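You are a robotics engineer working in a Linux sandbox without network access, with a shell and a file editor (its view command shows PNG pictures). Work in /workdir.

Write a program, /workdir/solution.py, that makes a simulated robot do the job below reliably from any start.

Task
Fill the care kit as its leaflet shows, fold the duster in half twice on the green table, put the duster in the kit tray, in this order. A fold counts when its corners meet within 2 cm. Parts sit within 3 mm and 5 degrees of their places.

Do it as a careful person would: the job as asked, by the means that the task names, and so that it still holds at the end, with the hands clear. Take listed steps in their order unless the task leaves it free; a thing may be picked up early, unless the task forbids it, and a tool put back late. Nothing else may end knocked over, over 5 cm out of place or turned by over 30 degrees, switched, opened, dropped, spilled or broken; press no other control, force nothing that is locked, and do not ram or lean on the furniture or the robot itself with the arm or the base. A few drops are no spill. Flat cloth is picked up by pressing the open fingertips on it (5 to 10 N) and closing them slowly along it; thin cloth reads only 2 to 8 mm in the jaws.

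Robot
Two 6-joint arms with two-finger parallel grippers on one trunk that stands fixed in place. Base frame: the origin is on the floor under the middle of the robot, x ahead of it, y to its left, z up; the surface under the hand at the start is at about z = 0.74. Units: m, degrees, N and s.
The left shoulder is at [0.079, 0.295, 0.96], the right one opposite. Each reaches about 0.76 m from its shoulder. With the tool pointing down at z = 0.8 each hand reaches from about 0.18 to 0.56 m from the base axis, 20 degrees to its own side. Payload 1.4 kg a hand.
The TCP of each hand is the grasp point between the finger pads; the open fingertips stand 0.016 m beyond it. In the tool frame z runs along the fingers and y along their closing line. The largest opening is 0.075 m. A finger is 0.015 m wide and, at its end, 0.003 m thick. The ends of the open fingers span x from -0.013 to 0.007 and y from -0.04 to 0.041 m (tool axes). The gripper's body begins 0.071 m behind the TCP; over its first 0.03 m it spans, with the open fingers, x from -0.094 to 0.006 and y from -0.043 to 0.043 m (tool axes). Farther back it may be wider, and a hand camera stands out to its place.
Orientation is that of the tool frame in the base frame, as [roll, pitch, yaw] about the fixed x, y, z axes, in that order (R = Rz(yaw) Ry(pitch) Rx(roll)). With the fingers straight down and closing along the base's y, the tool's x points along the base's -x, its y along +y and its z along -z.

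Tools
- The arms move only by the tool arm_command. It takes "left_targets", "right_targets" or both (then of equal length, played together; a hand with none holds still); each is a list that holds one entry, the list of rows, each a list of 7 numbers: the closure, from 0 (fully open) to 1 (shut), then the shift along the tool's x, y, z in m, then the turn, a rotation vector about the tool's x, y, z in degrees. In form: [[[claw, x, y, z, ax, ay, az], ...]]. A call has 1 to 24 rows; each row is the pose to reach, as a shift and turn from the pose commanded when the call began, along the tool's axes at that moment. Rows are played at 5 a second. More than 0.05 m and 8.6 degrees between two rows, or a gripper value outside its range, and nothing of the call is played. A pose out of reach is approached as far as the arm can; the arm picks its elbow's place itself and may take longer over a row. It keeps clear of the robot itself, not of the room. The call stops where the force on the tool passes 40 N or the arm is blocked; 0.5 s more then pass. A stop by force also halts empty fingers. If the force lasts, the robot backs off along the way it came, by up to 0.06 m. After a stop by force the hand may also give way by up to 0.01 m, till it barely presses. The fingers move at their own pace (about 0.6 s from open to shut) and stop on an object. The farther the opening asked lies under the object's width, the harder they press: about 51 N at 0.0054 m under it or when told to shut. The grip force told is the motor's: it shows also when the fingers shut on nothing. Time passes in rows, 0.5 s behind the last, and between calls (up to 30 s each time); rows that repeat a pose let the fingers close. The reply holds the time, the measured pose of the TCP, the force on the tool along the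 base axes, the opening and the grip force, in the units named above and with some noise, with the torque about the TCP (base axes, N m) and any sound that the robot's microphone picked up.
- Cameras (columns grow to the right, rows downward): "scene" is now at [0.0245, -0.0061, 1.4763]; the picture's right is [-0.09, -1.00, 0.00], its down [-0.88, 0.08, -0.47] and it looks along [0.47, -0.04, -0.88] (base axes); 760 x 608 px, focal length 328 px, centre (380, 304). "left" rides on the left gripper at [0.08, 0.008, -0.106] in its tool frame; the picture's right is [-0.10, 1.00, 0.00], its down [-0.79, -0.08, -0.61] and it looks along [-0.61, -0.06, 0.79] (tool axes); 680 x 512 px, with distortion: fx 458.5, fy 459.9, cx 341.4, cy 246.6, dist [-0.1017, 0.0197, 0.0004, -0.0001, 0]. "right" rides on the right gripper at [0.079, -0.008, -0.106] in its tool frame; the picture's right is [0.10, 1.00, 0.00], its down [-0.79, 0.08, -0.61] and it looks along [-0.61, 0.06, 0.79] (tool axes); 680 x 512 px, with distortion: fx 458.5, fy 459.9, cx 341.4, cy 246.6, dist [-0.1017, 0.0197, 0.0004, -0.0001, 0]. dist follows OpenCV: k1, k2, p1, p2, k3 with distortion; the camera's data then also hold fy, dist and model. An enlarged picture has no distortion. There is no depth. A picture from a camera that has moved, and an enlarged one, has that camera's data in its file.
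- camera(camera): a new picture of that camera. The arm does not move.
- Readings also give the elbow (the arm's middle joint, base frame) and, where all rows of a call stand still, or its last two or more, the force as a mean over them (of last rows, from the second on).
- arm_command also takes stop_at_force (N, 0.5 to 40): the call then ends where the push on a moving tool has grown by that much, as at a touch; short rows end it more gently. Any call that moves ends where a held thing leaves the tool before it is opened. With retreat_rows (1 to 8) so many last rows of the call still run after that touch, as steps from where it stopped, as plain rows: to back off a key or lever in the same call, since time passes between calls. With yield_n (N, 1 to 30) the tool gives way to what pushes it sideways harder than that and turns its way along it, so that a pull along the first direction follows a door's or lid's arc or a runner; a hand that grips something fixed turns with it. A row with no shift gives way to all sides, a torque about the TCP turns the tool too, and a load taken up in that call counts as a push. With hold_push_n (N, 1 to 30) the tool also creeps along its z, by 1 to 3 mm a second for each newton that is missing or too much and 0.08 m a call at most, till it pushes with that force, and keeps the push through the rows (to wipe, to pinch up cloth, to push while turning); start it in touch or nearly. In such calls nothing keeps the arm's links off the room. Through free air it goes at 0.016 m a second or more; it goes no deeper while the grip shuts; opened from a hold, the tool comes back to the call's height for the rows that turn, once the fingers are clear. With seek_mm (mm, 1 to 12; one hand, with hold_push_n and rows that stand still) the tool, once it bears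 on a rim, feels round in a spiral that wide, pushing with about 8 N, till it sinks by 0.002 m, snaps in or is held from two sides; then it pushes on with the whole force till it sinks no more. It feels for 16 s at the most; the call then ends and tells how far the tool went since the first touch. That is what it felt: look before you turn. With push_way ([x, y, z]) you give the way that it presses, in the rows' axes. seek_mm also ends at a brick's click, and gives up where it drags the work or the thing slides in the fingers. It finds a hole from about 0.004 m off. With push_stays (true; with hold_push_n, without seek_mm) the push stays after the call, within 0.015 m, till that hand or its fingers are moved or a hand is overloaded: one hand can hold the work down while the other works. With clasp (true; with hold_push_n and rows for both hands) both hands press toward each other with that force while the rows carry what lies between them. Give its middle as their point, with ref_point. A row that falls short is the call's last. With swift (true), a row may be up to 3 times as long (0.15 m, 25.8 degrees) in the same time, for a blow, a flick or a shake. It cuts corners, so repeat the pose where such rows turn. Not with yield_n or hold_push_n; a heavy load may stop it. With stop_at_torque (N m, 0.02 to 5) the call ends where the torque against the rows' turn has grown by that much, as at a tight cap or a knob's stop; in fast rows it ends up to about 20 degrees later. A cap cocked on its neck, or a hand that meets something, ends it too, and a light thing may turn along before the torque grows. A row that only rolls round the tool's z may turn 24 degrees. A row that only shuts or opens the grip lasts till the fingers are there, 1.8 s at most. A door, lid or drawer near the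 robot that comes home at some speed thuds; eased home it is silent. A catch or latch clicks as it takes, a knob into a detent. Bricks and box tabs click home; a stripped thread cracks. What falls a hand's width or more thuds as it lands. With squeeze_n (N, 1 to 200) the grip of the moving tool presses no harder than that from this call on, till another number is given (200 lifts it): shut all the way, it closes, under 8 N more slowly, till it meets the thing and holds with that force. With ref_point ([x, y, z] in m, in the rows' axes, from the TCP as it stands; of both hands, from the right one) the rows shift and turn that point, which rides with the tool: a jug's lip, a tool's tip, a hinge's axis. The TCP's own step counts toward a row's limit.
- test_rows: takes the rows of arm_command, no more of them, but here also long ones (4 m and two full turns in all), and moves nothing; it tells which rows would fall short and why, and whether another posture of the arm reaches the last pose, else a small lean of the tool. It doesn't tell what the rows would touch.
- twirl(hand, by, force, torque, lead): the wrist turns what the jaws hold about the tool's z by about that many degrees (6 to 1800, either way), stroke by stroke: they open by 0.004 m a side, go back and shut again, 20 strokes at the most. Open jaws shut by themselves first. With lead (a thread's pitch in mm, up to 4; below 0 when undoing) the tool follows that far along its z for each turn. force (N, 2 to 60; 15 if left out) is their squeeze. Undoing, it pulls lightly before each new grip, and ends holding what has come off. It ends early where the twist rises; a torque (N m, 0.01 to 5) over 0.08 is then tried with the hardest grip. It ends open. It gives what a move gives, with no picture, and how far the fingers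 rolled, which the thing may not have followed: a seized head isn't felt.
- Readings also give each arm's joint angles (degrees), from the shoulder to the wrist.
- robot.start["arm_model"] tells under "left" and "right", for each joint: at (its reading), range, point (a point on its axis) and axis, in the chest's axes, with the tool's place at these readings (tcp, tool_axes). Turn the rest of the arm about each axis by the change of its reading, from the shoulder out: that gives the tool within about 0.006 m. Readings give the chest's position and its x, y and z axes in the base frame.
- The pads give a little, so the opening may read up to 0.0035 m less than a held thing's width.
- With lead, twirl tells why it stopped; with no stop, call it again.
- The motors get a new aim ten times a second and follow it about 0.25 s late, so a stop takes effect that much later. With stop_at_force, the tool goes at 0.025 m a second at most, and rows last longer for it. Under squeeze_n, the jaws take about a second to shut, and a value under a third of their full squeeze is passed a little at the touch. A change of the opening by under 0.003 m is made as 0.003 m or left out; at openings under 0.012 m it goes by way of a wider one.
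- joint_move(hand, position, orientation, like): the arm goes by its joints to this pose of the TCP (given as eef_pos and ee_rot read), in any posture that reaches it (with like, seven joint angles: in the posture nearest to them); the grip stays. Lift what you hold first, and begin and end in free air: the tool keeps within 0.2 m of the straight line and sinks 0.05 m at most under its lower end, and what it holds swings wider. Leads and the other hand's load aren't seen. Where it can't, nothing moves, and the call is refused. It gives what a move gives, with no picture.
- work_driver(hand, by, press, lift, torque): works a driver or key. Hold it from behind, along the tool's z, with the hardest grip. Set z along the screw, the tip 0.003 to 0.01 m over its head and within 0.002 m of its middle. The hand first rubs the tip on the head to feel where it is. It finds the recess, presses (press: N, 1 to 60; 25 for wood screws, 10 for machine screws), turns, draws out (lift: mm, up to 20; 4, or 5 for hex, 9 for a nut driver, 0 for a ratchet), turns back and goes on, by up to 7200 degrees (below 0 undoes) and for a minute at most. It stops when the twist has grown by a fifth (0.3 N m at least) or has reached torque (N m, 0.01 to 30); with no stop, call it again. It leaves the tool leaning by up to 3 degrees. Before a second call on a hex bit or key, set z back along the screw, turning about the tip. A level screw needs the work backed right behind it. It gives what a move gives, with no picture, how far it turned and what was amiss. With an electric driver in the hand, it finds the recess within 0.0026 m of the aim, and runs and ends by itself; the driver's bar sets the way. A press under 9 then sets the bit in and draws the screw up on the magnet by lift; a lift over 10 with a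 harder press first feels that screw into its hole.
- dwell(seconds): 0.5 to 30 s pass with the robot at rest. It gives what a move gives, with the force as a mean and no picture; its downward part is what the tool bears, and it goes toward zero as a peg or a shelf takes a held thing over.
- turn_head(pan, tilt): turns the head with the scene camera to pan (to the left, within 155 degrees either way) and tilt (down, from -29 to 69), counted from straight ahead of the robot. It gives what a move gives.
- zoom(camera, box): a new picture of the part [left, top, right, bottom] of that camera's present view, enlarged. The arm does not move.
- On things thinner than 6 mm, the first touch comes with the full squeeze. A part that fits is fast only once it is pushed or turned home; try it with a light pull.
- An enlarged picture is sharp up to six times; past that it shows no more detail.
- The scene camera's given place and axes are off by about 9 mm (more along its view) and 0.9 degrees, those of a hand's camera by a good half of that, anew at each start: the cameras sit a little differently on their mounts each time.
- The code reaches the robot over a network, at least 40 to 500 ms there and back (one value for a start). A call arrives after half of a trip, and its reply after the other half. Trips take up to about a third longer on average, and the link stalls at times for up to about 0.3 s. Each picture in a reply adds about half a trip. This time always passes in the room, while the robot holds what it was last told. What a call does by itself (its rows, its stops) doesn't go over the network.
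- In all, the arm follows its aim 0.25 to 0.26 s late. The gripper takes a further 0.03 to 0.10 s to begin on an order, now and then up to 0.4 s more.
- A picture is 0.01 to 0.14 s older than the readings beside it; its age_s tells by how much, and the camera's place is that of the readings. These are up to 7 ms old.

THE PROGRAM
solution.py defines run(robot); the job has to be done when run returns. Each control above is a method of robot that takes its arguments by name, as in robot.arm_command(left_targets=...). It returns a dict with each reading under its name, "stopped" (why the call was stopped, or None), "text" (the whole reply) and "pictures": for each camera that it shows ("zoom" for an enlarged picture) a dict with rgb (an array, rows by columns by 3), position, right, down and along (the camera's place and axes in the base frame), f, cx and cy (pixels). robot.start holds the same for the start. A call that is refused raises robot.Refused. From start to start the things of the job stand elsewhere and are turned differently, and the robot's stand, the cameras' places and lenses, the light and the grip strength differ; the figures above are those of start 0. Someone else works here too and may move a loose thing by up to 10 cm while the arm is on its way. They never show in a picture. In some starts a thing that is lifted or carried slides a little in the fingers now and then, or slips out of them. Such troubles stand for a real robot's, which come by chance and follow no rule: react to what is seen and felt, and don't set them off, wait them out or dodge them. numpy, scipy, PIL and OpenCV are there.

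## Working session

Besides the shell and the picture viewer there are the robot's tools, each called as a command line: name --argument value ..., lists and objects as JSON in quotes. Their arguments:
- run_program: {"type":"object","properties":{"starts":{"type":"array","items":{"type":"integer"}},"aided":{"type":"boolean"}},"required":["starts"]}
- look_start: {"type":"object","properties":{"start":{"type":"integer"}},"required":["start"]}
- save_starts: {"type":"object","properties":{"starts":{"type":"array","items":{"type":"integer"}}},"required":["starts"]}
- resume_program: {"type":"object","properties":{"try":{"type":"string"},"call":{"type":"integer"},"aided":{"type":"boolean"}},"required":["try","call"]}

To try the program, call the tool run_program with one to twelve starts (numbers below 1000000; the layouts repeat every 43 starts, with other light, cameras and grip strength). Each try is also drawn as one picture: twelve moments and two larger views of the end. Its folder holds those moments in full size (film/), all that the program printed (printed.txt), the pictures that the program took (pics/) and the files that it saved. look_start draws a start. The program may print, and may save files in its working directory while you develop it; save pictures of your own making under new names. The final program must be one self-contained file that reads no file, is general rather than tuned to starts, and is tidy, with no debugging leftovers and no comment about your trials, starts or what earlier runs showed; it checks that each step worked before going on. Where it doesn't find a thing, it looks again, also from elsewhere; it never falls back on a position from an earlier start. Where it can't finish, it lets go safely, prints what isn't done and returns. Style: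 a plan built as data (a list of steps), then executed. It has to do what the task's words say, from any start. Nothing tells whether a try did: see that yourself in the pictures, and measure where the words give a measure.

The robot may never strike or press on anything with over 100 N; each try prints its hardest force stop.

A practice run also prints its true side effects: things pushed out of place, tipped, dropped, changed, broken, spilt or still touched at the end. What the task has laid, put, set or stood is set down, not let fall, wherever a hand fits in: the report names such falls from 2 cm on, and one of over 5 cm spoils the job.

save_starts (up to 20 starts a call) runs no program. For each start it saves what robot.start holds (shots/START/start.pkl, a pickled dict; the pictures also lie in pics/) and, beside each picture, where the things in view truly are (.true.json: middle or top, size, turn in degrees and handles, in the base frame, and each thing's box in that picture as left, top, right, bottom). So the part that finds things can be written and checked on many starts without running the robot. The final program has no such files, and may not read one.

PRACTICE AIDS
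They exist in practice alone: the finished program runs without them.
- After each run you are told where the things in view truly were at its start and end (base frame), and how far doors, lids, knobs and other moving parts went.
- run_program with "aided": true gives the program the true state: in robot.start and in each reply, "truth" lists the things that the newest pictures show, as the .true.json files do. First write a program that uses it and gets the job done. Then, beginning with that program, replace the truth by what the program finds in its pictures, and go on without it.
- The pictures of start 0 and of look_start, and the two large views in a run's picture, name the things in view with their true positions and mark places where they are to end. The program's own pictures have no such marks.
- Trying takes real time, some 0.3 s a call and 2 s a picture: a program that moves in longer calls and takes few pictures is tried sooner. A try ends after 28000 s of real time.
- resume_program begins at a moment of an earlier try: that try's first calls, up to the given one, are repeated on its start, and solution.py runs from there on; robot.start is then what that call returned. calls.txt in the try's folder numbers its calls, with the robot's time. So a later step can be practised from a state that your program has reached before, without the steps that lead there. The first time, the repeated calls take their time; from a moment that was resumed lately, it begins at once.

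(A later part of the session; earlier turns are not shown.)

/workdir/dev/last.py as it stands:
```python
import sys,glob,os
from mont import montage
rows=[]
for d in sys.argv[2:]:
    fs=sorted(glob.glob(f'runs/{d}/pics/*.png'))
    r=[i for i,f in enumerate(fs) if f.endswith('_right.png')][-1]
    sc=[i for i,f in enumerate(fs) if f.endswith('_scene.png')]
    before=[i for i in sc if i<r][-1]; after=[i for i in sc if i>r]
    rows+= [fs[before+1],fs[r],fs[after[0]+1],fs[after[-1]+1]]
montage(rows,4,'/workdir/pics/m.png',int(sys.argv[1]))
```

run_program --starts '[257,232,271,251,225,242]'

```text
start 257: the program ran to its end; ended at 855 s after 640 calls; force stops 0; side effects: none; picture: runs/129_start257/film.png
truly, at the start (base frame, m): polish tin middle [0.5, 0.431, 0.755], turned -86.0 degrees; oil bottle middle [0.38, 0.442, 0.779], turned -64.0 degrees; buffing brush middle [0.495, 0.345, 0.759], turned 79.0 degrees; filler stick middle [0.392, 0.381, 0.765], turned 72.0 degrees; filler stick middle [0.755, 0.374, 0.765], turned 83.0 degrees; duster middle [0.528, 0.115, 0.74], its own corners [[0.358, 0.279, 0.741], [0.366, -0.044, 0.741], [0.689, -0.042, 0.741], [0.681, 0.281, 0.741]], 100% lying open; green table top [0.635, 0.08, 0.74], turned -90.0 degrees; kit tray top [0.489, -0.186, 0.745], turned -90.0 degrees; kit tray middle [0.53, -0.186, 0.753], turned -90.0 degrees
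truly, at the end (base frame, m): polish tin middle [0.643, -0.106, 0.76], turned -164.0 degrees; oil bottle middle [0.642, -0.165, 0.784], turned -125.0 degrees; buffing brush middle [0.645, -0.215, 0.764], turned 42.0 degrees; filler stick middle [0.643, -0.257, 0.77], turned -64.0 degrees; filler stick middle [0.643, -0.287, 0.77], turned 60.0 degrees; duster middle [0.481, -0.176, 0.75], its own corners [[0.56, -0.102, 0.749], [0.549, -0.092, 0.746], [0.553, -0.095, 0.746], [0.557, -0.104, 0.748]], 25% lying open; green table top [0.635, 0.08, 0.74], turned -90.0 degrees; kit tray top [0.489, -0.186, 0.745], turned -90.0 degrees
Done: find the green table.
Done: calibrate the left arm.
Done: calibrate the right arm.
Done: seat the polish tin.
Done: seat the oil bottle.
Done: seat the buffing brush.
Done: seat the dark filler stick.
Done: seat the light filler stick.
Done: fold the duster in half.
Done: turn the duster for its second fold.
Done: fold the duster in half again.
Done: put the duster in the kit tray.
Done: even out the duster's corners.
Done: end with the hands clear and every part in its hole.

start 232: the program ran to its end; ended at 243 s after 174 calls; force stops 0; side effects: none; picture: runs/129_start232/film.png
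truly, at the start (base frame, m): polish tin middle [0.387, 0.344, 0.755], turned 75.0 degrees; oil bottle middle [0.72, 0.227, 0.779], turned 130.0 degrees; buffing brush middle [0.632, 0.401, 0.759], turned -169.0 degrees; filler stick middle [0.477, 0.399, 0.765], turned -153.0 degrees; filler stick middle [0.525, 0.371, 0.765], turned -99.0 degrees; duster middle [0.524, 0.063, 0.74], its own corners [[0.345, 0.218, 0.741], [0.37, -0.104, 0.741], [0.692, -0.086, 0.741], [0.667, 0.236, 0.741]], 100% lying open; green table top [0.635, 0.03, 0.74], turned -90.0 degrees; kit tray top [0.489, -0.236, 0.745], turned -90.0 degrees; kit tray middle [0.53, -0.236, 0.753], turned -90.0 degrees
truly, at the end (base frame, m): polish tin middle [0.387, 0.344, 0.755], turned 75.0 degrees; oil bottle middle [0.72, 0.227, 0.779], turned 130.0 degrees; buffing brush middle [0.632, 0.401, 0.759], turned -169.0 degrees; filler stick middle [0.477, 0.399, 0.765], turned -153.0 degrees; filler stick middle [0.525, 0.371, 0.765], turned -99.0 degrees; duster middle [0.524, 0.063, 0.74], its own corners [[0.345, 0.218, 0.741], [0.37, -0.104, 0.741], [0.692, -0.086, 0.741], [0.667, 0.236, 0.741]], 100% lying open; green table top [0.635, 0.03, 0.74], turned -90.0 degrees; kit tray top [0.489, -0.236, 0.745], turned -90.0 degrees
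Done: find the green table.
Done: calibrate the left arm.
Done: calibrate the right arm.
Trouble on the way to seat the polish tin: the polish tin is no longer where it was.
Trouble on the way to seat the polish tin: the polish tin is no longer where it was.
Trouble on the way to seat the polish tin: the polish tin is no longer where it was.
Trouble on the way to seat the polish tin: the polish tin is no longer where it was.
Trouble on the way to seat the polish tin: the polish tin is no longer where it was.
Trouble on the way to seat the polish tin: the polish tin is no longer where it was.
Trouble on the way to seat the polish tin: the polish tin is no longer where it was.
Not done: seat the polish tin.
Not done: seat the oil bottle.
Not done: seat the buffing brush.
Not done: seat the dark filler stick.
Not done: seat the light filler stick.
Not done: fold the duster in half.
Not done: turn the duster for its second fold.
Not done: fold the duster in half again.
Not done: put the duster in the kit tray.
Not done: even out the duster's corners.
Not done: end with the hands clear and every part in its hole.

start 271: the program ran to its end; ended at 1016 s after 593 calls; force stops 0; side effects: none; picture: runs/129_start271/film.png
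truly, at the start (base frame, m): polish tin middle [0.687, 0.237, 0.755], turned 100.0 degrees; oil bottle middle [0.324, 0.461, 0.779], turned -175.0 degrees; buffing brush middle [0.734, 0.371, 0.759], turned 39.0 degrees; filler stick middle [0.371, 0.393, 0.765], turned -31.0 degrees; filler stick middle [0.468, 0.434, 0.765], turned 166.0 degrees; duster middle [0.467, 0.133, 0.74], its own corners [[0.299, 0.299, 0.741], [0.303, -0.024, 0.741], [0.626, -0.026, 0.741], [0.622, 0.297, 0.741]], 100% lying open; green table top [0.585, 0.08, 0.74], turned -90.0 degrees; kit tray top [0.439, -0.186, 0.745], turned -90.0 degrees; kit tray middle [0.48, -0.186, 0.753], turned -90.0 degrees
truly, at the end (base frame, m): polish tin middle [0.594, -0.104, 0.76], turned 68.0 degrees; oil bottle middle [0.594, -0.165, 0.784], turned 95.0 degrees; buffing brush middle [0.595, -0.217, 0.764], turned -8.0 degrees; filler stick middle [0.594, -0.254, 0.77], turned -63.0 degrees; filler stick middle [0.595, -0.285, 0.77], turned 133.0 degrees; duster middle [0.428, -0.176, 0.75], its own corners [[0.506, -0.097, 0.749], [0.499, -0.091, 0.746], [0.507, -0.107, 0.747], [0.505, -0.115, 0.75]], 26% lying open; green table top [0.585, 0.08, 0.74], turned -90.0 degrees; kit tray top [0.439, -0.186, 0.745], turned -90.0 degrees
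Done: find the green table.
Done: calibrate the left arm.
Done: calibrate the right arm.
Trouble on the way to seat the polish tin: the right hand was stopped: stopped in row 4 (right hand): the held thing left the tool; the commanded pose is now the measured one.
Done: seat the polish tin.
Done: seat the oil bottle.
Done: seat the buffing brush.
Done: seat the dark filler stick.
Done: seat the light filler stick.
Done: fold the duster in half.
Done: turn the duster for its second fold.
Done: fold the duster in half again.
Done: put the duster in the kit tray.
Done: even out the duster's corners.
Done: end with the hands clear and every part in its hole.

start 251: the program ran to its end; ended at 838 s after 544 calls; force stops 0; side effects: none; picture: runs/129_start251/film.png
truly, at the start (base frame, m): polish tin middle [0.373, 0.275, 0.755], turned 90.0 degrees; oil bottle middle [0.728, 0.324, 0.779], turned 166.0 degrees; buffing brush middle [0.527, 0.333, 0.759], turned -171.0 degrees; filler stick middle [0.316, 0.436, 0.765], turned -1.0 degrees; filler stick middle [0.585, 0.311, 0.765], turned -43.0 degrees; duster middle [0.497, 0.062, 0.74], its own corners [[0.319, 0.218, 0.741], [0.342, -0.104, 0.741], [0.664, -0.088, 0.741], [0.642, 0.234, 0.741]], 100% lying open; green table top [0.585, 0.03, 0.74], turned -90.0 degrees; kit tray top [0.439, -0.236, 0.745], turned -90.0 degrees; kit tray middle [0.48, -0.236, 0.753], turned -90.0 degrees
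truly, at the end (base frame, m): polish tin middle [0.594, -0.155, 0.76], turned 25.0 degrees; oil bottle middle [0.594, -0.216, 0.784], turned 138.0 degrees; buffing brush middle [0.594, -0.264, 0.764], turned 154.0 degrees; filler stick middle [0.593, -0.307, 0.77], turned -165.0 degrees; filler stick middle [0.593, -0.335, 0.77], turned 154.0 degrees; duster middle [0.43, -0.228, 0.75], its own corners [[0.488, -0.151, 0.761], [0.5, -0.146, 0.746], [0.503, -0.153, 0.746], [0.496, -0.15, 0.751]], 26% lying open; green table top [0.585, 0.03, 0.74], turned -90.0 degrees; kit tray top [0.439, -0.236, 0.745], turned -90.0 degrees
Done: find the green table.
Done: calibrate the left arm.
Done: calibrate the right arm.
Done: seat the polish tin.
Done: seat the oil bottle.
Done: seat the buffing brush.
Done: seat the dark filler stick.
Done: seat the light filler stick.
Done: fold the duster in half.
Done: turn the duster for its second fold.
Done: fold the duster in half again.
Done: put the duster in the kit tray.
Done: even out the duster's corners.
Done: end with the hands clear and every part in its hole.

start 225: the program ran to its end; ended at 736 s after 523 calls; force stops 0; side effects: none; picture: runs/129_start225/film.png
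truly, at the start (base frame, m): polish tin middle [0.428, 0.342, 0.755], turned -80.0 degrees; oil bottle middle [0.648, 0.422, 0.779], turned -50.0 degrees; buffing brush middle [0.514, 0.308, 0.759], turned -131.0 degrees; filler stick middle [0.561, 0.388, 0.765], turned 73.0 degrees; filler stick middle [0.338, 0.396, 0.765], turned 82.0 degrees; duster middle [0.489, 0.084, 0.74], its own corners [[0.312, 0.242, 0.741], [0.333, -0.081, 0.741], [0.655, -0.067, 0.741], [0.635, 0.256, 0.741]], 100% lying open; green table top [0.585, 0.03, 0.74], turned -90.0 degrees; kit tray top [0.439, -0.236, 0.745], turned -90.0 degrees; kit tray middle [0.48, -0.236, 0.753], turned -90.0 degrees
truly, at the end (base frame, m): polish tin middle [0.592, -0.155, 0.76], turned -157.0 degrees; oil bottle middle [0.593, -0.215, 0.784], turned -110.0 degrees; buffing brush middle [0.595, -0.266, 0.764], turned -164.0 degrees; filler stick middle [0.594, -0.307, 0.77], turned -84.0 degrees; filler stick middle [0.592, -0.336, 0.77], turned -97.0 degrees; duster middle [0.429, -0.239, 0.751], its own corners [[0.504, -0.162, 0.75], [0.493, -0.156, 0.746], [0.499, -0.159, 0.746], [0.501, -0.163, 0.748]], 25% lying open; green table top [0.585, 0.03, 0.74], turned -90.0 degrees; kit tray top [0.439, -0.236, 0.745], turned -90.0 degrees
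Done: find the green table.
Done: calibrate the left arm.
Done: calibrate the right arm.
Done: seat the polish tin.
Done: seat the oil bottle.
Done: seat the buffing brush.
Done: seat the dark filler stick.
Done: seat the light filler stick.
Done: fold the duster in half.
Done: turn the duster for its second fold.
Done: fold the duster in half again.
Done: put the duster in the kit tray.
Done: even out the duster's corners.
Done: end with the hands clear and every part in its hole.

start 242: the program ran to its end; ended at 650 s after 494 calls; force stops 0; side effects: none; picture: runs/129_start242/film.png
truly, at the start (base frame, m): polish tin middle [0.417, 0.148, 0.755], turned -64.0 degrees; oil bottle middle [0.382, 0.221, 0.779], turned 175.0 degrees; buffing brush middle [0.72, 0.247, 0.759], turned 121.0 degrees; filler stick middle [0.648, 0.2, 0.765], turned -154.0 degrees; filler stick middle [0.585, 0.283, 0.765], turned 63.0 degrees; duster middle [0.459, -0.087, 0.74], its own corners [[0.286, 0.073, 0.741], [0.301, -0.25, 0.741], [0.624, -0.241, 0.741], [0.608, 0.082, 0.741]], 100% lying open; green table top [0.585, -0.12, 0.74], turned -90.0 degrees; kit tray top [0.439, -0.386, 0.745], turned -90.0 degrees; kit tray middle [0.48, -0.386, 0.753], turned -90.0 degrees
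truly, at the end (base frame, m): polish tin middle [0.593, -0.305, 0.76], turned -127.0 degrees; oil bottle middle [0.596, -0.364, 0.784], turned 66.0 degrees; buffing brush middle [0.594, -0.416, 0.764], turned 67.0 degrees; filler stick middle [0.594, -0.456, 0.77], turned 65.0 degrees; filler stick middle [0.595, -0.485, 0.77], turned -91.0 degrees; duster middle [0.435, -0.388, 0.75], its own corners [[0.519, -0.323, 0.749], [0.517, -0.318, 0.746], [0.52, -0.321, 0.746], [0.519, -0.324, 0.748]], 26% lying open; green table top [0.585, -0.12, 0.74], turned -90.0 degrees; kit tray top [0.439, -0.386, 0.745], turned -90.0 degrees
Done: find the green table.
Done: calibrate the left arm.
Done: calibrate the right arm.
Done: seat the polish tin.
Done: seat the oil bottle.
Done: seat the buffing brush.
Done: seat the dark filler stick.
Done: seat the light filler stick.
Done: fold the duster in half.
Done: turn the duster for its second fold.
Done: fold the duster in half again.
Done: put the duster in the kit tray.
Done: even out the duster's corners.
Done: end with the hands clear and every part in its hole.
```

```bash
cd /workdir; a=runs/129_start232/pics; ls $a | grep png | tail -24 | tr '\n' ' '; python3 dev/mont.py 3 560 $(ls $a/*_left.png | tail -4) $(ls $a/*_zoom.png | tail -2); cp pics/m.png pics/m1.png; python3 dev/last.py 400 129_start257 129_start271 129_start251 129_start225 129_start242; cat src/d_things.py | sed -n 1,100p
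```

```text
150_scene.png 151_zoom.png 152_zoom.png 157_left.png 160_left.png 164_zoom.png 166_zoom.png 167_scene.png 168_zoom.png 169_zoom.png 173_left.png 177_left.png 181_zoom.png 182_zoom.png 183_scene.png 184_zoom.png 185_zoom.png 189_left.png 193_left.png 197_zoom.png 198_zoom.png 199_scene.png 200_zoom.png 201_zoom.png # ---------------------------------------------------------------- table and duster

TABLE_SIZE = np.array([0.616, 0.897])
TABLE_TONE = np.array([-0.12, -0.12])
DUSTER_SIDE = 0.323
DUSTER_Z = TABLE_Z + 0.001


def colour_cast(view):
    """The camera's colour cast, judged by the green table top, or None if too little of that shows."""
    pixels = np.stack(np.meshgrid(*(np.arange(0, n, 4) for n in view.size)), -1)
    level, red, blue = view.tones[::4, ::4].transpose(2, 0, 1)
    spot = view.on_plane(pixels, TABLE_Z)
    table = ((np.abs(spot[..., 0] - 0.53) < 0.3) & (np.abs(spot[..., 1]) < 0.55) & (level > 4.2)
             & (np.abs(red + blue + 0.26) < 0.09) & (np.abs(red - blue - 0.03) < 0.25))
    if table.sum() < 300:
        return None
    return np.array([np.median(red[table]), np.median(blue[table])]) - TABLE_TONE


def greenness(view):
    """About 1 on the green table, lit or in shadow, and 0 on everything else."""
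    red, blue = view.tones[..., 1], view.tones[..., 2]
    return np.clip((-red - blue - 0.09) / 0.1, 0, 1) * np.clip((0.22 - red + blue) / 0.1, 0, 1)


def yellowness(view):
    """About 1 on the yellow duster and 0 on the table, the tray and the robot."""
    red, blue = view.tones[..., 1], view.tones[..., 2]
    return np.clip((-blue - 0.27) / 0.14, 0, 1) * np.clip((-red - blue - 0.27) / 0.1, 0, 1)


def table_corners(place):
    signs = np.array([[-1, 1], [-1, -1], [1, -1], [1, 1]])
    corners = np.c_[signs * TABLE_SIZE / 2, np.zeros(4)] @ about_z(np.degrees(place[2])).T
    return corners + (place[0], place[1], TABLE_Z)


def table_edges(place, near_side=True):
    c = table_corners(place)
    return joined([segment(c[i], c[(i + 1) % 4], 80) for i in range(0 if near_side else 1, 4)])


def find_rectangle(view, mask, size, z, turns):
    """Middle and turn of the level rectangle that a mask of the picture fills best, roughly, or None."""
    cell, best = 0.005, (0.25, None)
    inner, outer = (np.round((size + grown) / cell / 2).astype(int) * 2 for grown in (0.0, 0.06))
    band = np.pad(np.pad(np.zeros(inner - 12), 6, constant_values=1), 6, constant_values=-1).astype(np.float32)
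    grid = np.stack(np.meshgrid(np.arange(-0.1, 1.3, cell), np.arange(-0.9, 0.9, cell), [z], indexing="ij"), -1)[:, :, 0]
    for turn in range(-turns, turns + 1, 2):
        spots = grid @ about_z(turn).T
        score = cv2.matchTemplate(sample(mask, view.project(spots))[..., 0], band, cv2.TM_CCORR) / (band > 0).sum()
        if score.max() > best[0]:
            row, column = np.array(np.unravel_index(score.argmax(), score.shape)) + outer // 2
            best = score.max(), np.r_[spots[row, column, :2], np.radians(turn)]
    return best[1]


def fit_table(wide, close, place):
    """Lays the table's rim on its pictures. Returns the table's place and the scene camera's mounting error.

    The robot's stand may hide the near side, so that side counts only at the end, and only where it agrees.
    """
    mean = np.r_[np.zeros(6), place]
    sigma = np.r_[0.005, 0.005, 0.009, [0.009] * 3, 0.1, 0.1, 0.1]
    x, green = mean, {id(view): greenness(view) for view in [wide] + close}
    for views, reach, near_side in (([wide], 9, False), ([wide], 4, False), (close, 6, False), (close, 3, False),
                                    (close, 5, True), (close, 3, True)):
        points, tangents = table_edges(x[6:], near_side)
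        seen = []
        for view in views:
            edges = find_edges(view.nudged(x), points, tangents, reach, green[id(view)] * 100)
            sides = edges.pixels[:, None] + edges.normals[:, None] * np.array([-7, -4, 4, 7])[:, None]
            across = sample(green[id(view)], sides)[..., 0] if len(sides) else np.zeros((0, 4))
            clean = (across[:, :2].min(1) > 0.7) & (across[:, 2:].max(1) < 0.4)
            seen.append((view, Edges(*(part[clean] for part in edges))))

        def residuals(x):
            points = table_edges(x[6:], near_side)[0]
            return np.concatenate([misfit(view.nudged(x), points, edges) for view, edges in seen])

        x = solve(residuals, x, mean, sigma, reach / 3)[0]
    return x[6:], x[:6], int((np.abs(residuals(x)) < 1).sum())


def duster_rim(view, z=DUSTER_Z):
    """The duster's outline on the table, anticlockwise with a point every 4 mm, or None."""
    mask = cv2.morphologyEx((yellowness(view) > 0.5).astype(np.uint8), cv2.MORPH_OPEN, np.ones((3, 3)))
    pixels = border(mask)
    if len(pixels) < 100:
        return None
    points = ndimage.gaussian_filter1d(view.on_plane(pixels, z), 2, axis=0, mode="wrap")
    way = np.r_[0, np.cumsum(norm(np.diff(points, axis=0)))]
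    points = np.stack([np.interp(np.arange(0, way[-1], 0.004), way, c) for c in points.T], 1)
    tangents = unit(np.roll(points, -1, 0) - np.roll(points, 1, 0))
    edges = find_edges(view, points, tangents, 3)
    points[edges.index] = view.on_plane(edges.pixels, z)
    return points, tangents
```

View /workdir/pics/m1.png

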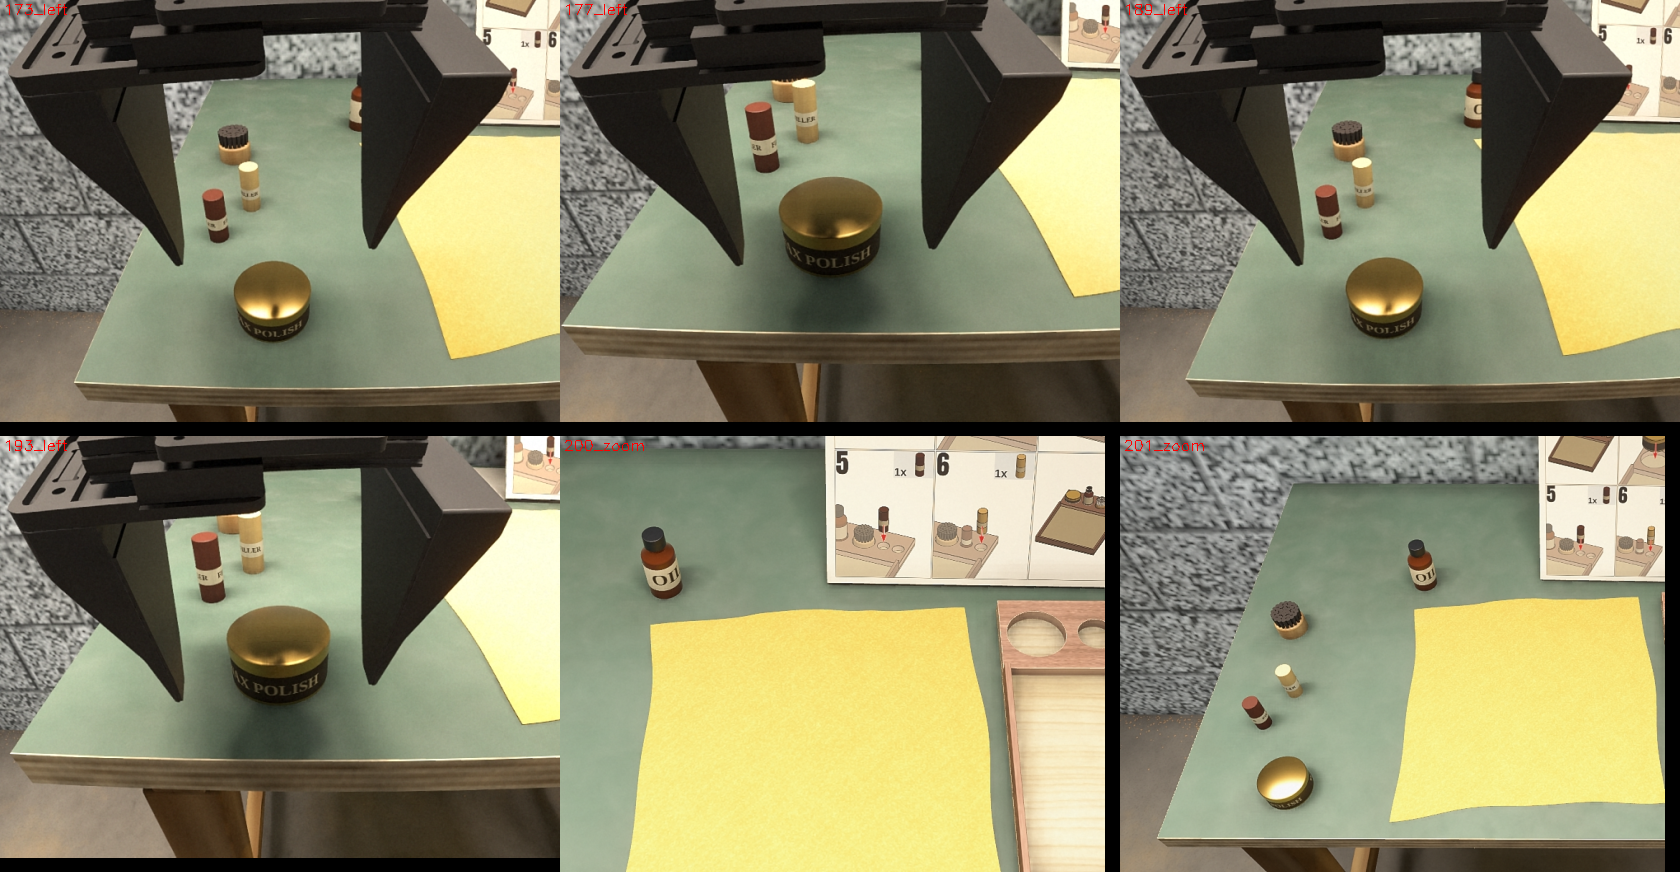

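View /workdir/pics/m.png

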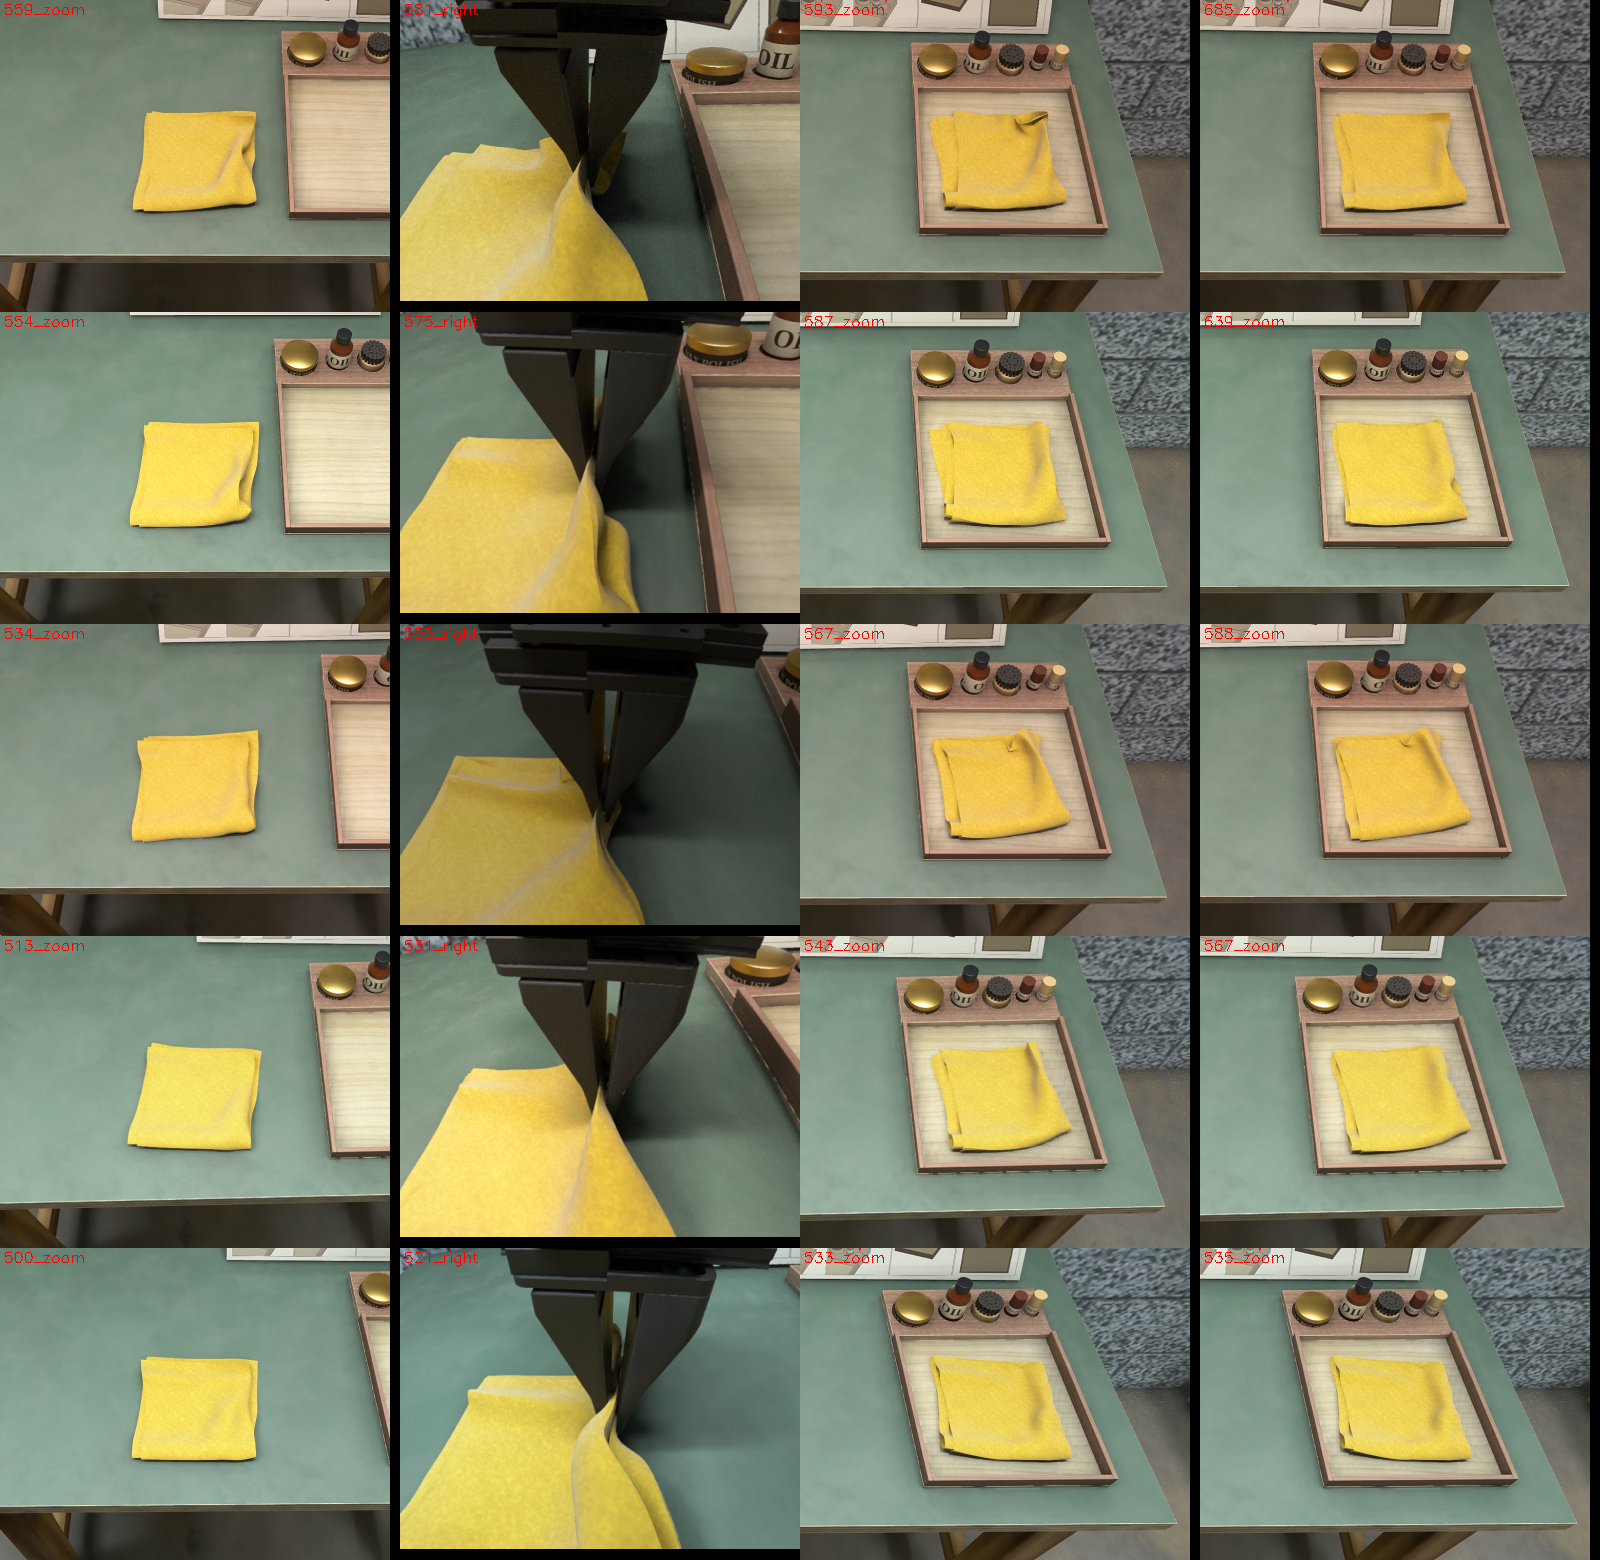

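```bash
cd /workdir; cat src/d_tray.py | sed -n 1,400p; sed -n 60,95p src/e_arm.py; sed -n 126,185p src/e_arm.py
```

```text
# ---------------------------------------------------------------- the tray and the parts

TRAY_SIZE = np.array([0.316, 0.236])
TRAY_FLOOR, BLOCK_TOP, WALL_TOP = 0.745, 0.757, 0.766
BLOCK_FRONT, HOLES_X, WALL, HOLE_DEPTH = 0.07, 0.114, 0.006, BLOCK_TOP - TRAY_FLOOR

# drums: radius, bottom and top of the cylinders that make a part; rings: radius and height of the lines round it;
# hole: its y in the tray and its radius; tips: heights for the fingertips; redness: log red to green of its top.
Part = namedtuple("Part", "name drums rings hole tips redness")
TIN = Part("polish tin", ((0.0272, 0.0, 0.0205), (0.028, 0.0205, 0.03)), ((0.0274, 0.003), (0.0274, 0.0212)),
           (0.0812, 0.0292), (0.014,), (-9, 9))
BOTTLE = Part("oil bottle", ((0.0167, 0.0, 0.05), (0.011, 0.0636, 0.078)), ((0.017, 0.0016), (0.0172, 0.0144), (0.017, 0.0443)),
              (0.0217, 0.0188), (0.032, 0.024), (-9, 0.25))
BRUSH = Part("buffing brush", ((0.0198, 0.0, 0.02), (0.0182, 0.0216, 0.0384)), ((0.0196, 0.0011), (0.0173, 0.0225)),
             (-0.0299, 0.0217), (0.012,), (-9, 0.3))
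DARK_STICK = Part("dark filler stick", ((0.0093, 0.0, 0.0502),), ((0.009, 0.0003), (0.0093, 0.016), (0.0091, 0.0281)),
                  (-0.0696, 0.0112), (0.028, 0.037), (0.28, 9))
LIGHT_STICK = Part("light filler stick", ((0.0095, 0.0, 0.0502),), ((0.0095, 0.0007), (0.0097, 0.0162), (0.0098, 0.0283)),
                   (-0.0994, 0.0112), (0.028, 0.037), (-0.15, 0.28))
PARTS = TIN, BOTTLE, BRUSH, DARK_STICK, LIGHT_STICK
UPRIGHT, ON_ITS_SIDE = np.eye(3), turned([0.0, np.pi / 2, 0.0])


def standing(at):
    return Pose(np.asarray(at, float), UPRIGHT)


def stands(pose):
    return pose.axes[2, 2] > 0.7


def level_pose(place):
    return Pose(at_height(place, 0.0), about_z(np.degrees(place[2])))


def hole_floor(tray, part):
    return level_pose(tray).outward([HOLES_X, part.hole[0], TRAY_FLOOR])


def tray_edges(tray):
    """The edges of the tray that show from above: the block's top with its holes, and the walls' tops."""
    x, y = TRAY_SIZE / 2
    edges = [arc(np.array([HOLES_X, part.hole[0], BLOCK_TOP]), part.hole[1], 14 + int(part.hole[1] * 1000)) for part in PARTS]
    edges += [segment((front, -y + WALL, BLOCK_TOP), (front, y - WALL, BLOCK_TOP), 30) for front in (x, BLOCK_FRONT)]
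    edges += [segment((-x + WALL, -y + WALL, WALL_TOP), (-x + WALL, y - WALL, WALL_TOP), 20)]
    for side in (-1, 1):
        edges += [segment((BLOCK_FRONT + 0.01, side * y, BLOCK_TOP), (x, side * y, BLOCK_TOP), 12),
                  segment((-x + WALL, side * (y - WALL), WALL_TOP), (BLOCK_FRONT, side * (y - WALL), WALL_TOP), 20)]
    points, tangents = joined(edges)
    return level_pose(tray).outward(points), tangents @ level_pose(tray).axes.T


def fit_tray(view, tray, free):
    """The tray's place, fitted from a rough one, or None if it is not there."""
    points, tangents = tray_edges(tray)
    middle = points.mean(0)
    shift = best_shift(view, points, tangents, 25 * view.pixels_per_mm(middle), view.smooth, free)
    tray = tray + flat(view.on_plane(view.project(middle) + shift, middle[2]) - middle)
    tray, share = fit_model(view, tray_edges, tray, [0.02, 0.02, 0.1], (9, 6, 4, 3, 2), free)
    return tray if share > 0.6 else None


def part_points(part, pose):
    return pose.outward(np.vstack([arc(UP * z, radius, 16)[0] for radius, low, high in part.drums
                                   for z in np.linspace(low, high, 4)]))


def sunk(part):
    """What shows of a part that sits in its hole."""
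    return part._replace(drums=tuple((radius, max(low, HOLE_DEPTH), high) for radius, low, high in part.drums),
                         rings=tuple(ring for ring in part.rings if ring[1] > HOLE_DEPTH))


def outline(part, pose, eye):
    """The edges of a part as an eye sees them: its sides, the near half of its rings, and its top."""
    local = pose.inward(eye)
    toward = np.arctan2(local[1], local[0])
    half = np.arccos(min(part.drums[0][0] / max(norm(local[:2]), 1e-6), 0.9))
    edges = [arc(UP * z, radius, 7 + int(radius * 500), toward - 0.85 * half, toward + 0.85 * half) for radius, z in part.rings]
    for radius, low, high in part.drums:
        for angle in (toward - half, toward + half):
            side = radius * np.array([np.cos(angle), np.sin(angle), 0.0])
            edges.append(segment(side + UP * low, side + UP * high, 2 + int((high - low) * 300)))
    span = np.pi if local[2] > high else half
    points, tangents = joined(edges + [arc(UP * high, radius, 12 + int(radius * 800), toward - span, toward + span)])
    return pose.outward(points), tangents @ pose.axes.T


def find_part(view, part, spots, free, attitudes=(UPRIGHT,), least=0.3):
    """The pose of a part that has one of the attitudes and its foot on or near one of the spots, or None."""
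    green, best = greenness(view), (least, None)
    for axes in attitudes:
        tops = view.project(spots + axes[:, 2] * (part.drums[-1][2] - 0.003))[:, None]
        redness = sample(view.tones, tops)[:, 0, 1]
        likely = spots[view.shows(tops[:, 0], -15) & (sample(green, tops)[:, 0, 0] < 0.8)
                       & (redness > part.redness[0]) & (redness < part.redness[1])]
        tiles = np.unique(likely // (0.05, 0.05, 0.003), axis=0, return_inverse=True)[1].ravel()
        for tile in set(tiles):
            group = likely[tiles == tile]
            middle = group.mean(0)
            points, tangents = outline(part, Pose(middle, axes), view.eye)
            step = max(1.5, 1.3 * view.pixels_per_mm(middle))
            pixels, normals = view.project(points + (group - middle)[:, None]), view.normals(points, tangents)[1]
            worth = edge_worth(view, view.smooth, pixels, normals, step, free).mean(1)
            if worth.max() > best[0]:
                best = worth.max(), Pose(group[worth.argmax()], axes)
    if best[1] is None:
        return None

    def moved(x):
        return best[1].turned_about(best[1].outward(UP * 0.025), turned(UP * x[2])).shifted(flat(x))

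    x, share = fit_model(view, lambda x: outline(part, moved(x), view.eye), np.zeros(3), [0.01, 0.01, 0.1],
                         (2 + 2 * view.pixels_per_mm(best[1].at), 3, 2), free)
    print('   find', part.name, mm(moved(x).at), round(share, 2), round(best[0], 2)) #D
    return moved(x) if share > (0.5 if len(attitudes) == 1 else 0.57) else None


def spots_round(middle, half_x, half_y, pitch=0.002):
    return middle + np.stack(np.meshgrid(np.arange(-half_x, half_x, pitch), np.arange(-half_y, half_y, pitch), [0.0]), -1).reshape(-1, 3)


def leaflet_end(view, table):
    """How far to the left the leaflet stands."""
    spots = at_height(table, TABLE_Z) + np.c_[np.full(150, 0.14), np.linspace(-0.15, 0.3, 150), np.zeros(150)]
    green = sample(greenness(view), view.project(spots)[:, None])[:, 0, 0] > 0.5
    return spots[(ndimage.minimum_filter1d(green, 3)).argmax() if green.any() else -1, 1]


def gap_to_drum(points, radius, top):
    aside, above = norm(points[:, :2]) - radius, points[:, 2] - top
    return np.where((aside > 0) & (above > 0), np.hypot(aside, above), np.maximum(aside, above))


def gap_to_box(points, low, high):
    outside = np.maximum(np.asarray(low) - points, points - high)
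    return norm(np.maximum(outside, 0)) + np.minimum(outside.max(1), 0)

        wrist = reading.outward(WRIST)
        ahead = unit(flat(wrist - self.base))
        across = np.cross(UP, ahead)
        pitch = wrist - WRIST_LINK * unit(reading.axes[:, 2] - across * (reading.axes[:, 2] @ across))
        shoulder = self.base + SHOULDER_OUT * ahead
        span, line = norm(pitch - shoulder), unit(pitch - shoulder)
        along = (span ** 2 + UPPER_ARM ** 2 - FOREARM ** 2) / (2 * span)
        elbow = shoulder + line * along + np.cross(line, across) * np.sqrt(max(UPPER_ARM ** 2 - along ** 2, 0.0))
        return shoulder, elbow, pitch, wrist, across

    def true(self, reading, bias=None):
        """Where the tool is when it reads so."""
        bias = self.bias if bias is None else bias
        *chain, across = self.skeleton(reading)
        links = unit(np.diff(chain, axis=0))
        axes = UP, across, across, across, np.cross(across, links[2]), reading.axes[:, 2]
        weight = reading.outward([-0.03, 0.0, -0.11])
        turns = bias[JOINTS].copy()
        turns[1:4] += bias[SAG] * ((weight - chain[:3]) @ np.cross(across, UP))
        pose = reading.shifted(bias[LINKS] @ links)
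        for point, axis, turn in reversed(list(zip([self.base, *chain, chain[3]], axes, turns))):
            pose = pose.turned_about(point, turned(axis * turn))
        return pose.turned_about(self.base, turned(bias[BASE_TURN])).shifted(bias[BASE_SHIFT])

    def aim(self, pose):
        """What the tool has to read to be at a pose."""
        reading = pose
        for _ in range(3):
            got = self.true(reading)
            reading = Pose(reading.at + pose.at - got.at, pose.axes @ got.axes.T @ reading.axes)
        return reading

    @property
    def pose(self):
        return self.true(self.reading)

    def free_of_hand(self, view):
        """1 where the picture shows the room, 0 where it may show the hand itself."""
        free, pose = np.ones(view.size[::-1], np.float32), self.pose
        shapes = [finger_points(self.width, side) for side in (-1, 1)]
        for shape in shapes + [box_points((-0.09, -0.068, -0.085), (0.008, 0.068, -0.062))]:
            free = masked(view, free, pose.outward(shape), 3 * view.pixels_per_mm(pose.at))
        return free

    def learn_tips(self, view, pixels):
        """Takes in where the corners of the open fingertips appear in a picture."""
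        def residuals(bias):
            corners = self.true(self.reading, bias).outward(TIP_CORNERS)
            return (view.placed(*self.camera(view, bias)).project(corners) - pixels).ravel()

        for scale in (40.0, 8.0):
            bias = solve(residuals, self.bias, self.bias, self.doubt, scale, 8)[0]
        self.bias, self.doubt = solve(residuals, bias, self.bias, self.doubt, 1.5)

    def learn(self, view, fit):
        """Takes in a picture of known things. Returns it in its true place, and the tool's pose by it, or None.

        `fit` gets the picture where it should be and the covariance of that; it returns a nudge and its covariance.
        """
        expected = self.camera(view, self.bias)
        self.doubt = self.doubt + DRIFT
        tool = self.pose #D
        slope = slopes(lambda bias: expected.gap(self.camera(view, bias)), self.bias, np.eye(len(self.bias)) * 0.01) / 0.01
        prior = slope @ self.doubt @ slope.T + PLAY
        found = fit(view.placed(*expected), prior)
        if found is None or found[0] @ np.linalg.solve(prior, found[0]) > 100:
            print('   learn', self.name, 'FAILED', found is not None and mm(found[0])) #D
            return view.placed(*expected), None
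        gain = self.doubt @ slope.T @ np.linalg.inv(prior)
        self.bias = self.bias + gain @ found[0]
        self.doubt = self.doubt - gain @ (prior - found[1]) @ gain.T
        seen, expected = view.placed(*expected).nudged(found[0]), self.camera(view, self.bias)
        print('   learn', self.name, mm(self.pose.at - tool.at), mm(Pose(seen.eye, seen.axes).carrying(expected.own(self.pose)).at - self.pose.at)) #D
        return seen, Pose(seen.eye, seen.axes).carrying(expected.own(self.pose))


# ---------------------------------------------------------------- moving and looking

ROWS_A_CALL = 24
TRAVEL_Z = 0.88


def row_count(start, end, step, degrees):
    gap = start.gap(end)
    return int(max(norm(gap[:3]) / step, np.degrees(norm(gap[3:])) / degrees)) + 1


class Trouble(Exception):
    """Something that the job needs has not worked."""


class Body:
    """The robot's controls, in true poses."""

    def __init__(self, robot):
        self.robot = robot
```

```bash
cd /workdir; cat src/c_view.py; ls runs/129_start232/ runs/129_start232/pics | grep -v json | head -70 | tr '\n' ' '
```

```text
# ---------------------------------------------------------------- pictures

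class View:
    """A picture and its camera. The columns of `axes` are right, down and along.

    `tones` holds log brightness and the log ratios of red and of blue to green, less the colour cast.
    """

    def __init__(self, picture, cast=None):
        cast = (0.0, 0.0) if cast is None else cast
        self.rgb = np.asarray(picture["rgb"], np.float32)
        self.eye = np.array(picture["position"], float)
        self.axes = Rotation.from_matrix(np.array([picture[k] for k in ("right", "down", "along")]).T).as_matrix()
        self.focal = np.array([picture["f"], picture.get("fy", picture["f"])])
        self.centre = np.array([picture["cx"], picture["cy"]]) - 0.5
        self.lens = np.array(picture.get("dist", (0.0, 0.0)), float)[:2]
        self.size = np.array(self.rgb.shape[1::-1])
        self.smooth = cv2.GaussianBlur(self.rgb, (0, 0), 0.9)
        red, green, blue = np.log(cv2.GaussianBlur(self.rgb, (0, 0), 1.2) + 8).transpose(2, 0, 1)
        self.tones = np.dstack([green, red - green - cast[0], blue - green - cast[1]]).astype(np.float32)

    def placed(self, eye, axes):
        view = object.__new__(View)
        view.__dict__.update(self.__dict__, eye=eye, axes=axes)
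        return view

    def nudged(self, x):
        """The same picture, its camera shifted and turned along its own axes."""
        return self.placed(self.eye + self.axes @ x[:3], self.axes @ turned(x[3:6]))

    def bend(self, n):
        r2 = np.minimum((n * n).sum(-1, keepdims=True), 2.0)
        return 1 + self.lens[0] * r2 + self.lens[1] * r2 * r2

    def project(self, points):
        v = (np.asarray(points) - self.eye) @ self.axes
        n = v[..., :2] / np.maximum(v[..., 2:], 1e-3)
        return n * self.bend(n) * self.focal + self.centre

    def ray(self, pixels):
        n = seen = (np.asarray(pixels, float) - self.centre) / self.focal
        for _ in range(6):
            n = seen / self.bend(n)
        return np.concatenate([n, np.ones_like(n[..., :1])], -1) @ self.axes.T

    def on_plane(self, pixels, z):
        ray = self.ray(pixels)
        return self.eye + ray * (z - self.eye[2]) / np.minimum(ray[..., 2:], -1e-3)

    def shows(self, pixels, margin=2):
        return ((pixels >= margin) & (pixels < self.size - 1 - margin)).all(-1)

    def pixels_per_mm(self, point):
        return self.focal[0] * 1e-3 / ((point - self.eye) @ self.axes[:, 2])

    def normals(self, points, tangents):
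        """Where edge points appear, and the direction across the edge there."""
        pixels = self.project(points)
        along = unit(self.project(points + tangents * 1e-4) - pixels)
        return pixels, np.stack([-along[:, 1], along[:, 0]], 1)


def sample(image, pixels):
    """The image's values at a two-dimensional array of pixels."""
    pixels = np.clip(pixels, -1, 4000).astype(np.float32)
    parts = [cv2.remap(image, pixels[i:i + 30000], None, cv2.INTER_LINEAR, borderMode=cv2.BORDER_REPLICATE)
             for i in range(0, len(pixels), 30000)]
    return np.concatenate(parts).reshape(*pixels.shape[:2], -1)


def largest_patch(mask):
    count, labels, sizes, _ = cv2.connectedComponentsWithStats(mask.astype(np.uint8))
    return labels == 1 + sizes[1:, cv2.CC_STAT_AREA].argmax() if count > 1 else np.zeros(mask.shape, bool)


def border(mask):
    """The pixels round a mask's largest patch, in order."""
    contours = cv2.findContours(mask.astype(np.uint8), cv2.RETR_EXTERNAL, cv2.CHAIN_APPROX_NONE)[0]
    return max(contours, key=cv2.contourArea)[:, 0].astype(float) if contours else np.zeros((0, 2))


Edges = namedtuple("Edges", "index pixels normals")


def find_edges(view, points, tangents, reach, image=None, free=None):
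    """For each point of a model edge, the strongest edge in the picture within `reach` pixels across it."""
    image = view.smooth if image is None else image
    pixels, normals = view.normals(points, tangents)
    offsets = np.arange(-reach - 0.5, reach + 0.6, 0.5)
    profile = sample(image, pixels[:, None] + normals[:, None] * offsets[:, None])
    slope = norm(profile[:, 2:] - profile[:, :-2])
    peak = np.clip(slope.argmax(1), 1, slope.shape[1] - 2)
    before, top, after = (slope[np.arange(len(peak)), peak + k] for k in (-1, 0, 1))
    offset = offsets[peak + 1] + 0.25 * (before - after) / np.minimum(before - 2 * top + after, -1e-6)
    good = (top >= before) & (top >= after) & (top > 1.5) & view.shows(pixels, reach + 1)
    if free is not None:
        good &= sample(free, pixels[:, None])[:, 0, 0] > 0.5
    return Edges(np.flatnonzero(good), (pixels + normals * offset[:, None])[good], normals[good])


def misfit(view, points, edges):
    """How many pixels the model's points lie off the edges found for them."""
    return ((view.project(points[edges.index]) - edges.pixels) * edges.normals).sum(1)


def edge_worth(view, image, pixels, normals, step, free=None):
    """Near 1 where the image has an edge across the normal, else near 0 or below."""
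    along = normals[..., ::-1] * (1, -1)
    across, along = (norm(sample(image, pixels + way * step) - sample(image, pixels - way * step)) for way in (normals, along))
    worth = (across - along) / (across + along + 12) * view.shows(pixels)
    return worth if free is None else worth * sample(free, pixels)[..., 0]


def best_shift(view, points, tangents, reach, image, free=None):
    """The shift in pixels that lays a model's edges best on the picture's."""
    pixels, normals = view.normals(points, tangents)
    step = max(1.5, reach / 25)
    steps = np.arange(-reach, reach + 0.1, step)
    shifts = np.stack(np.meshgrid(steps, steps), -1).reshape(-1, 1, 2)
    worth = edge_worth(view, cv2.GaussianBlur(image, (0, 0), step / 1.5), pixels + shifts, normals, step, free)
    return shifts[worth.sum(1).argmax(), 0]


def masked(view, free, points, margin):
    """The mask without the pixels that a convex thing covers."""
    hull, free = cv2.convexHull(np.round(np.clip(view.project(points), -9000, 9000)).astype(np.int32)), free.copy()
    cv2.fillConvexPoly(free, hull, 0.0)
    cv2.polylines(free, [hull], True, 0.0, 1 + int(2 * margin))
    return free


def fit_model(view, model, x, spread, reaches, free=None):
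    """Lays the edges that `model` gives for x on the picture. Returns x and the share of the visible ones that match."""
    mean = np.array(x, float)
    for reach in reaches:
        found = find_edges(view, *model(x), reach, free=free)
        x = solve(lambda x: misfit(view, model(x)[0], found), x, mean, spread, reach / 3)[0]
    points = model(x)[0]
    pixels = view.project(points)
    visible = view.shows(pixels, 4) * (1 if free is None else sample(free, pixels[:, None])[:, 0, 0])
    near = max(1.2, 0.6 * view.pixels_per_mm(points.mean(0)))
    return x, (np.abs(misfit(view, points, found)) < near).sum() / max(visible.sum(), 0.35 * len(points))

runs/129_start232/: calls.txt film film.png pics printed.txt solution.py  runs/129_start232/pics: 000_left.png 000_right.png 000_scene.png 005_scene.png 006_zoom.png 007_zoom.png 008_zoom.png 009_zoom.png 010_scene.png 011_zoom.png 016_zoom.png 019_left.png 023_left.png 027_left.png 030_left.png 034_left.png 038_left.png 041_left.png 044_scene.png 045_zoom.png 050_zoom.png 054_right.png 057_right.png 061_right.png 065_right.png 068_right.png 072_right.png 076_right.png 078_zoom.png 080_zoom.png 081_scene.png 082_zoom.png 083_zoom.png 088_left.png 092_left.png 097_zoom.png 098_zoom.png 099_scene.png 100_zoom.png 101_zoom.png 106_left.png 109_left.png 114_zoom.png 115_zoom.png 116_scene.png 117_zoom.png 118_zoom.png 123_left.png 126_left.png 131_zoom.png 132_zoom.png 133_scene.png 134_zoom.png 135_zoom.png 140_left.png 143_left.png 148_zoom.png 149_zoom.png 150_scene.png 151_zoom.png 152_zoom.png 
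```

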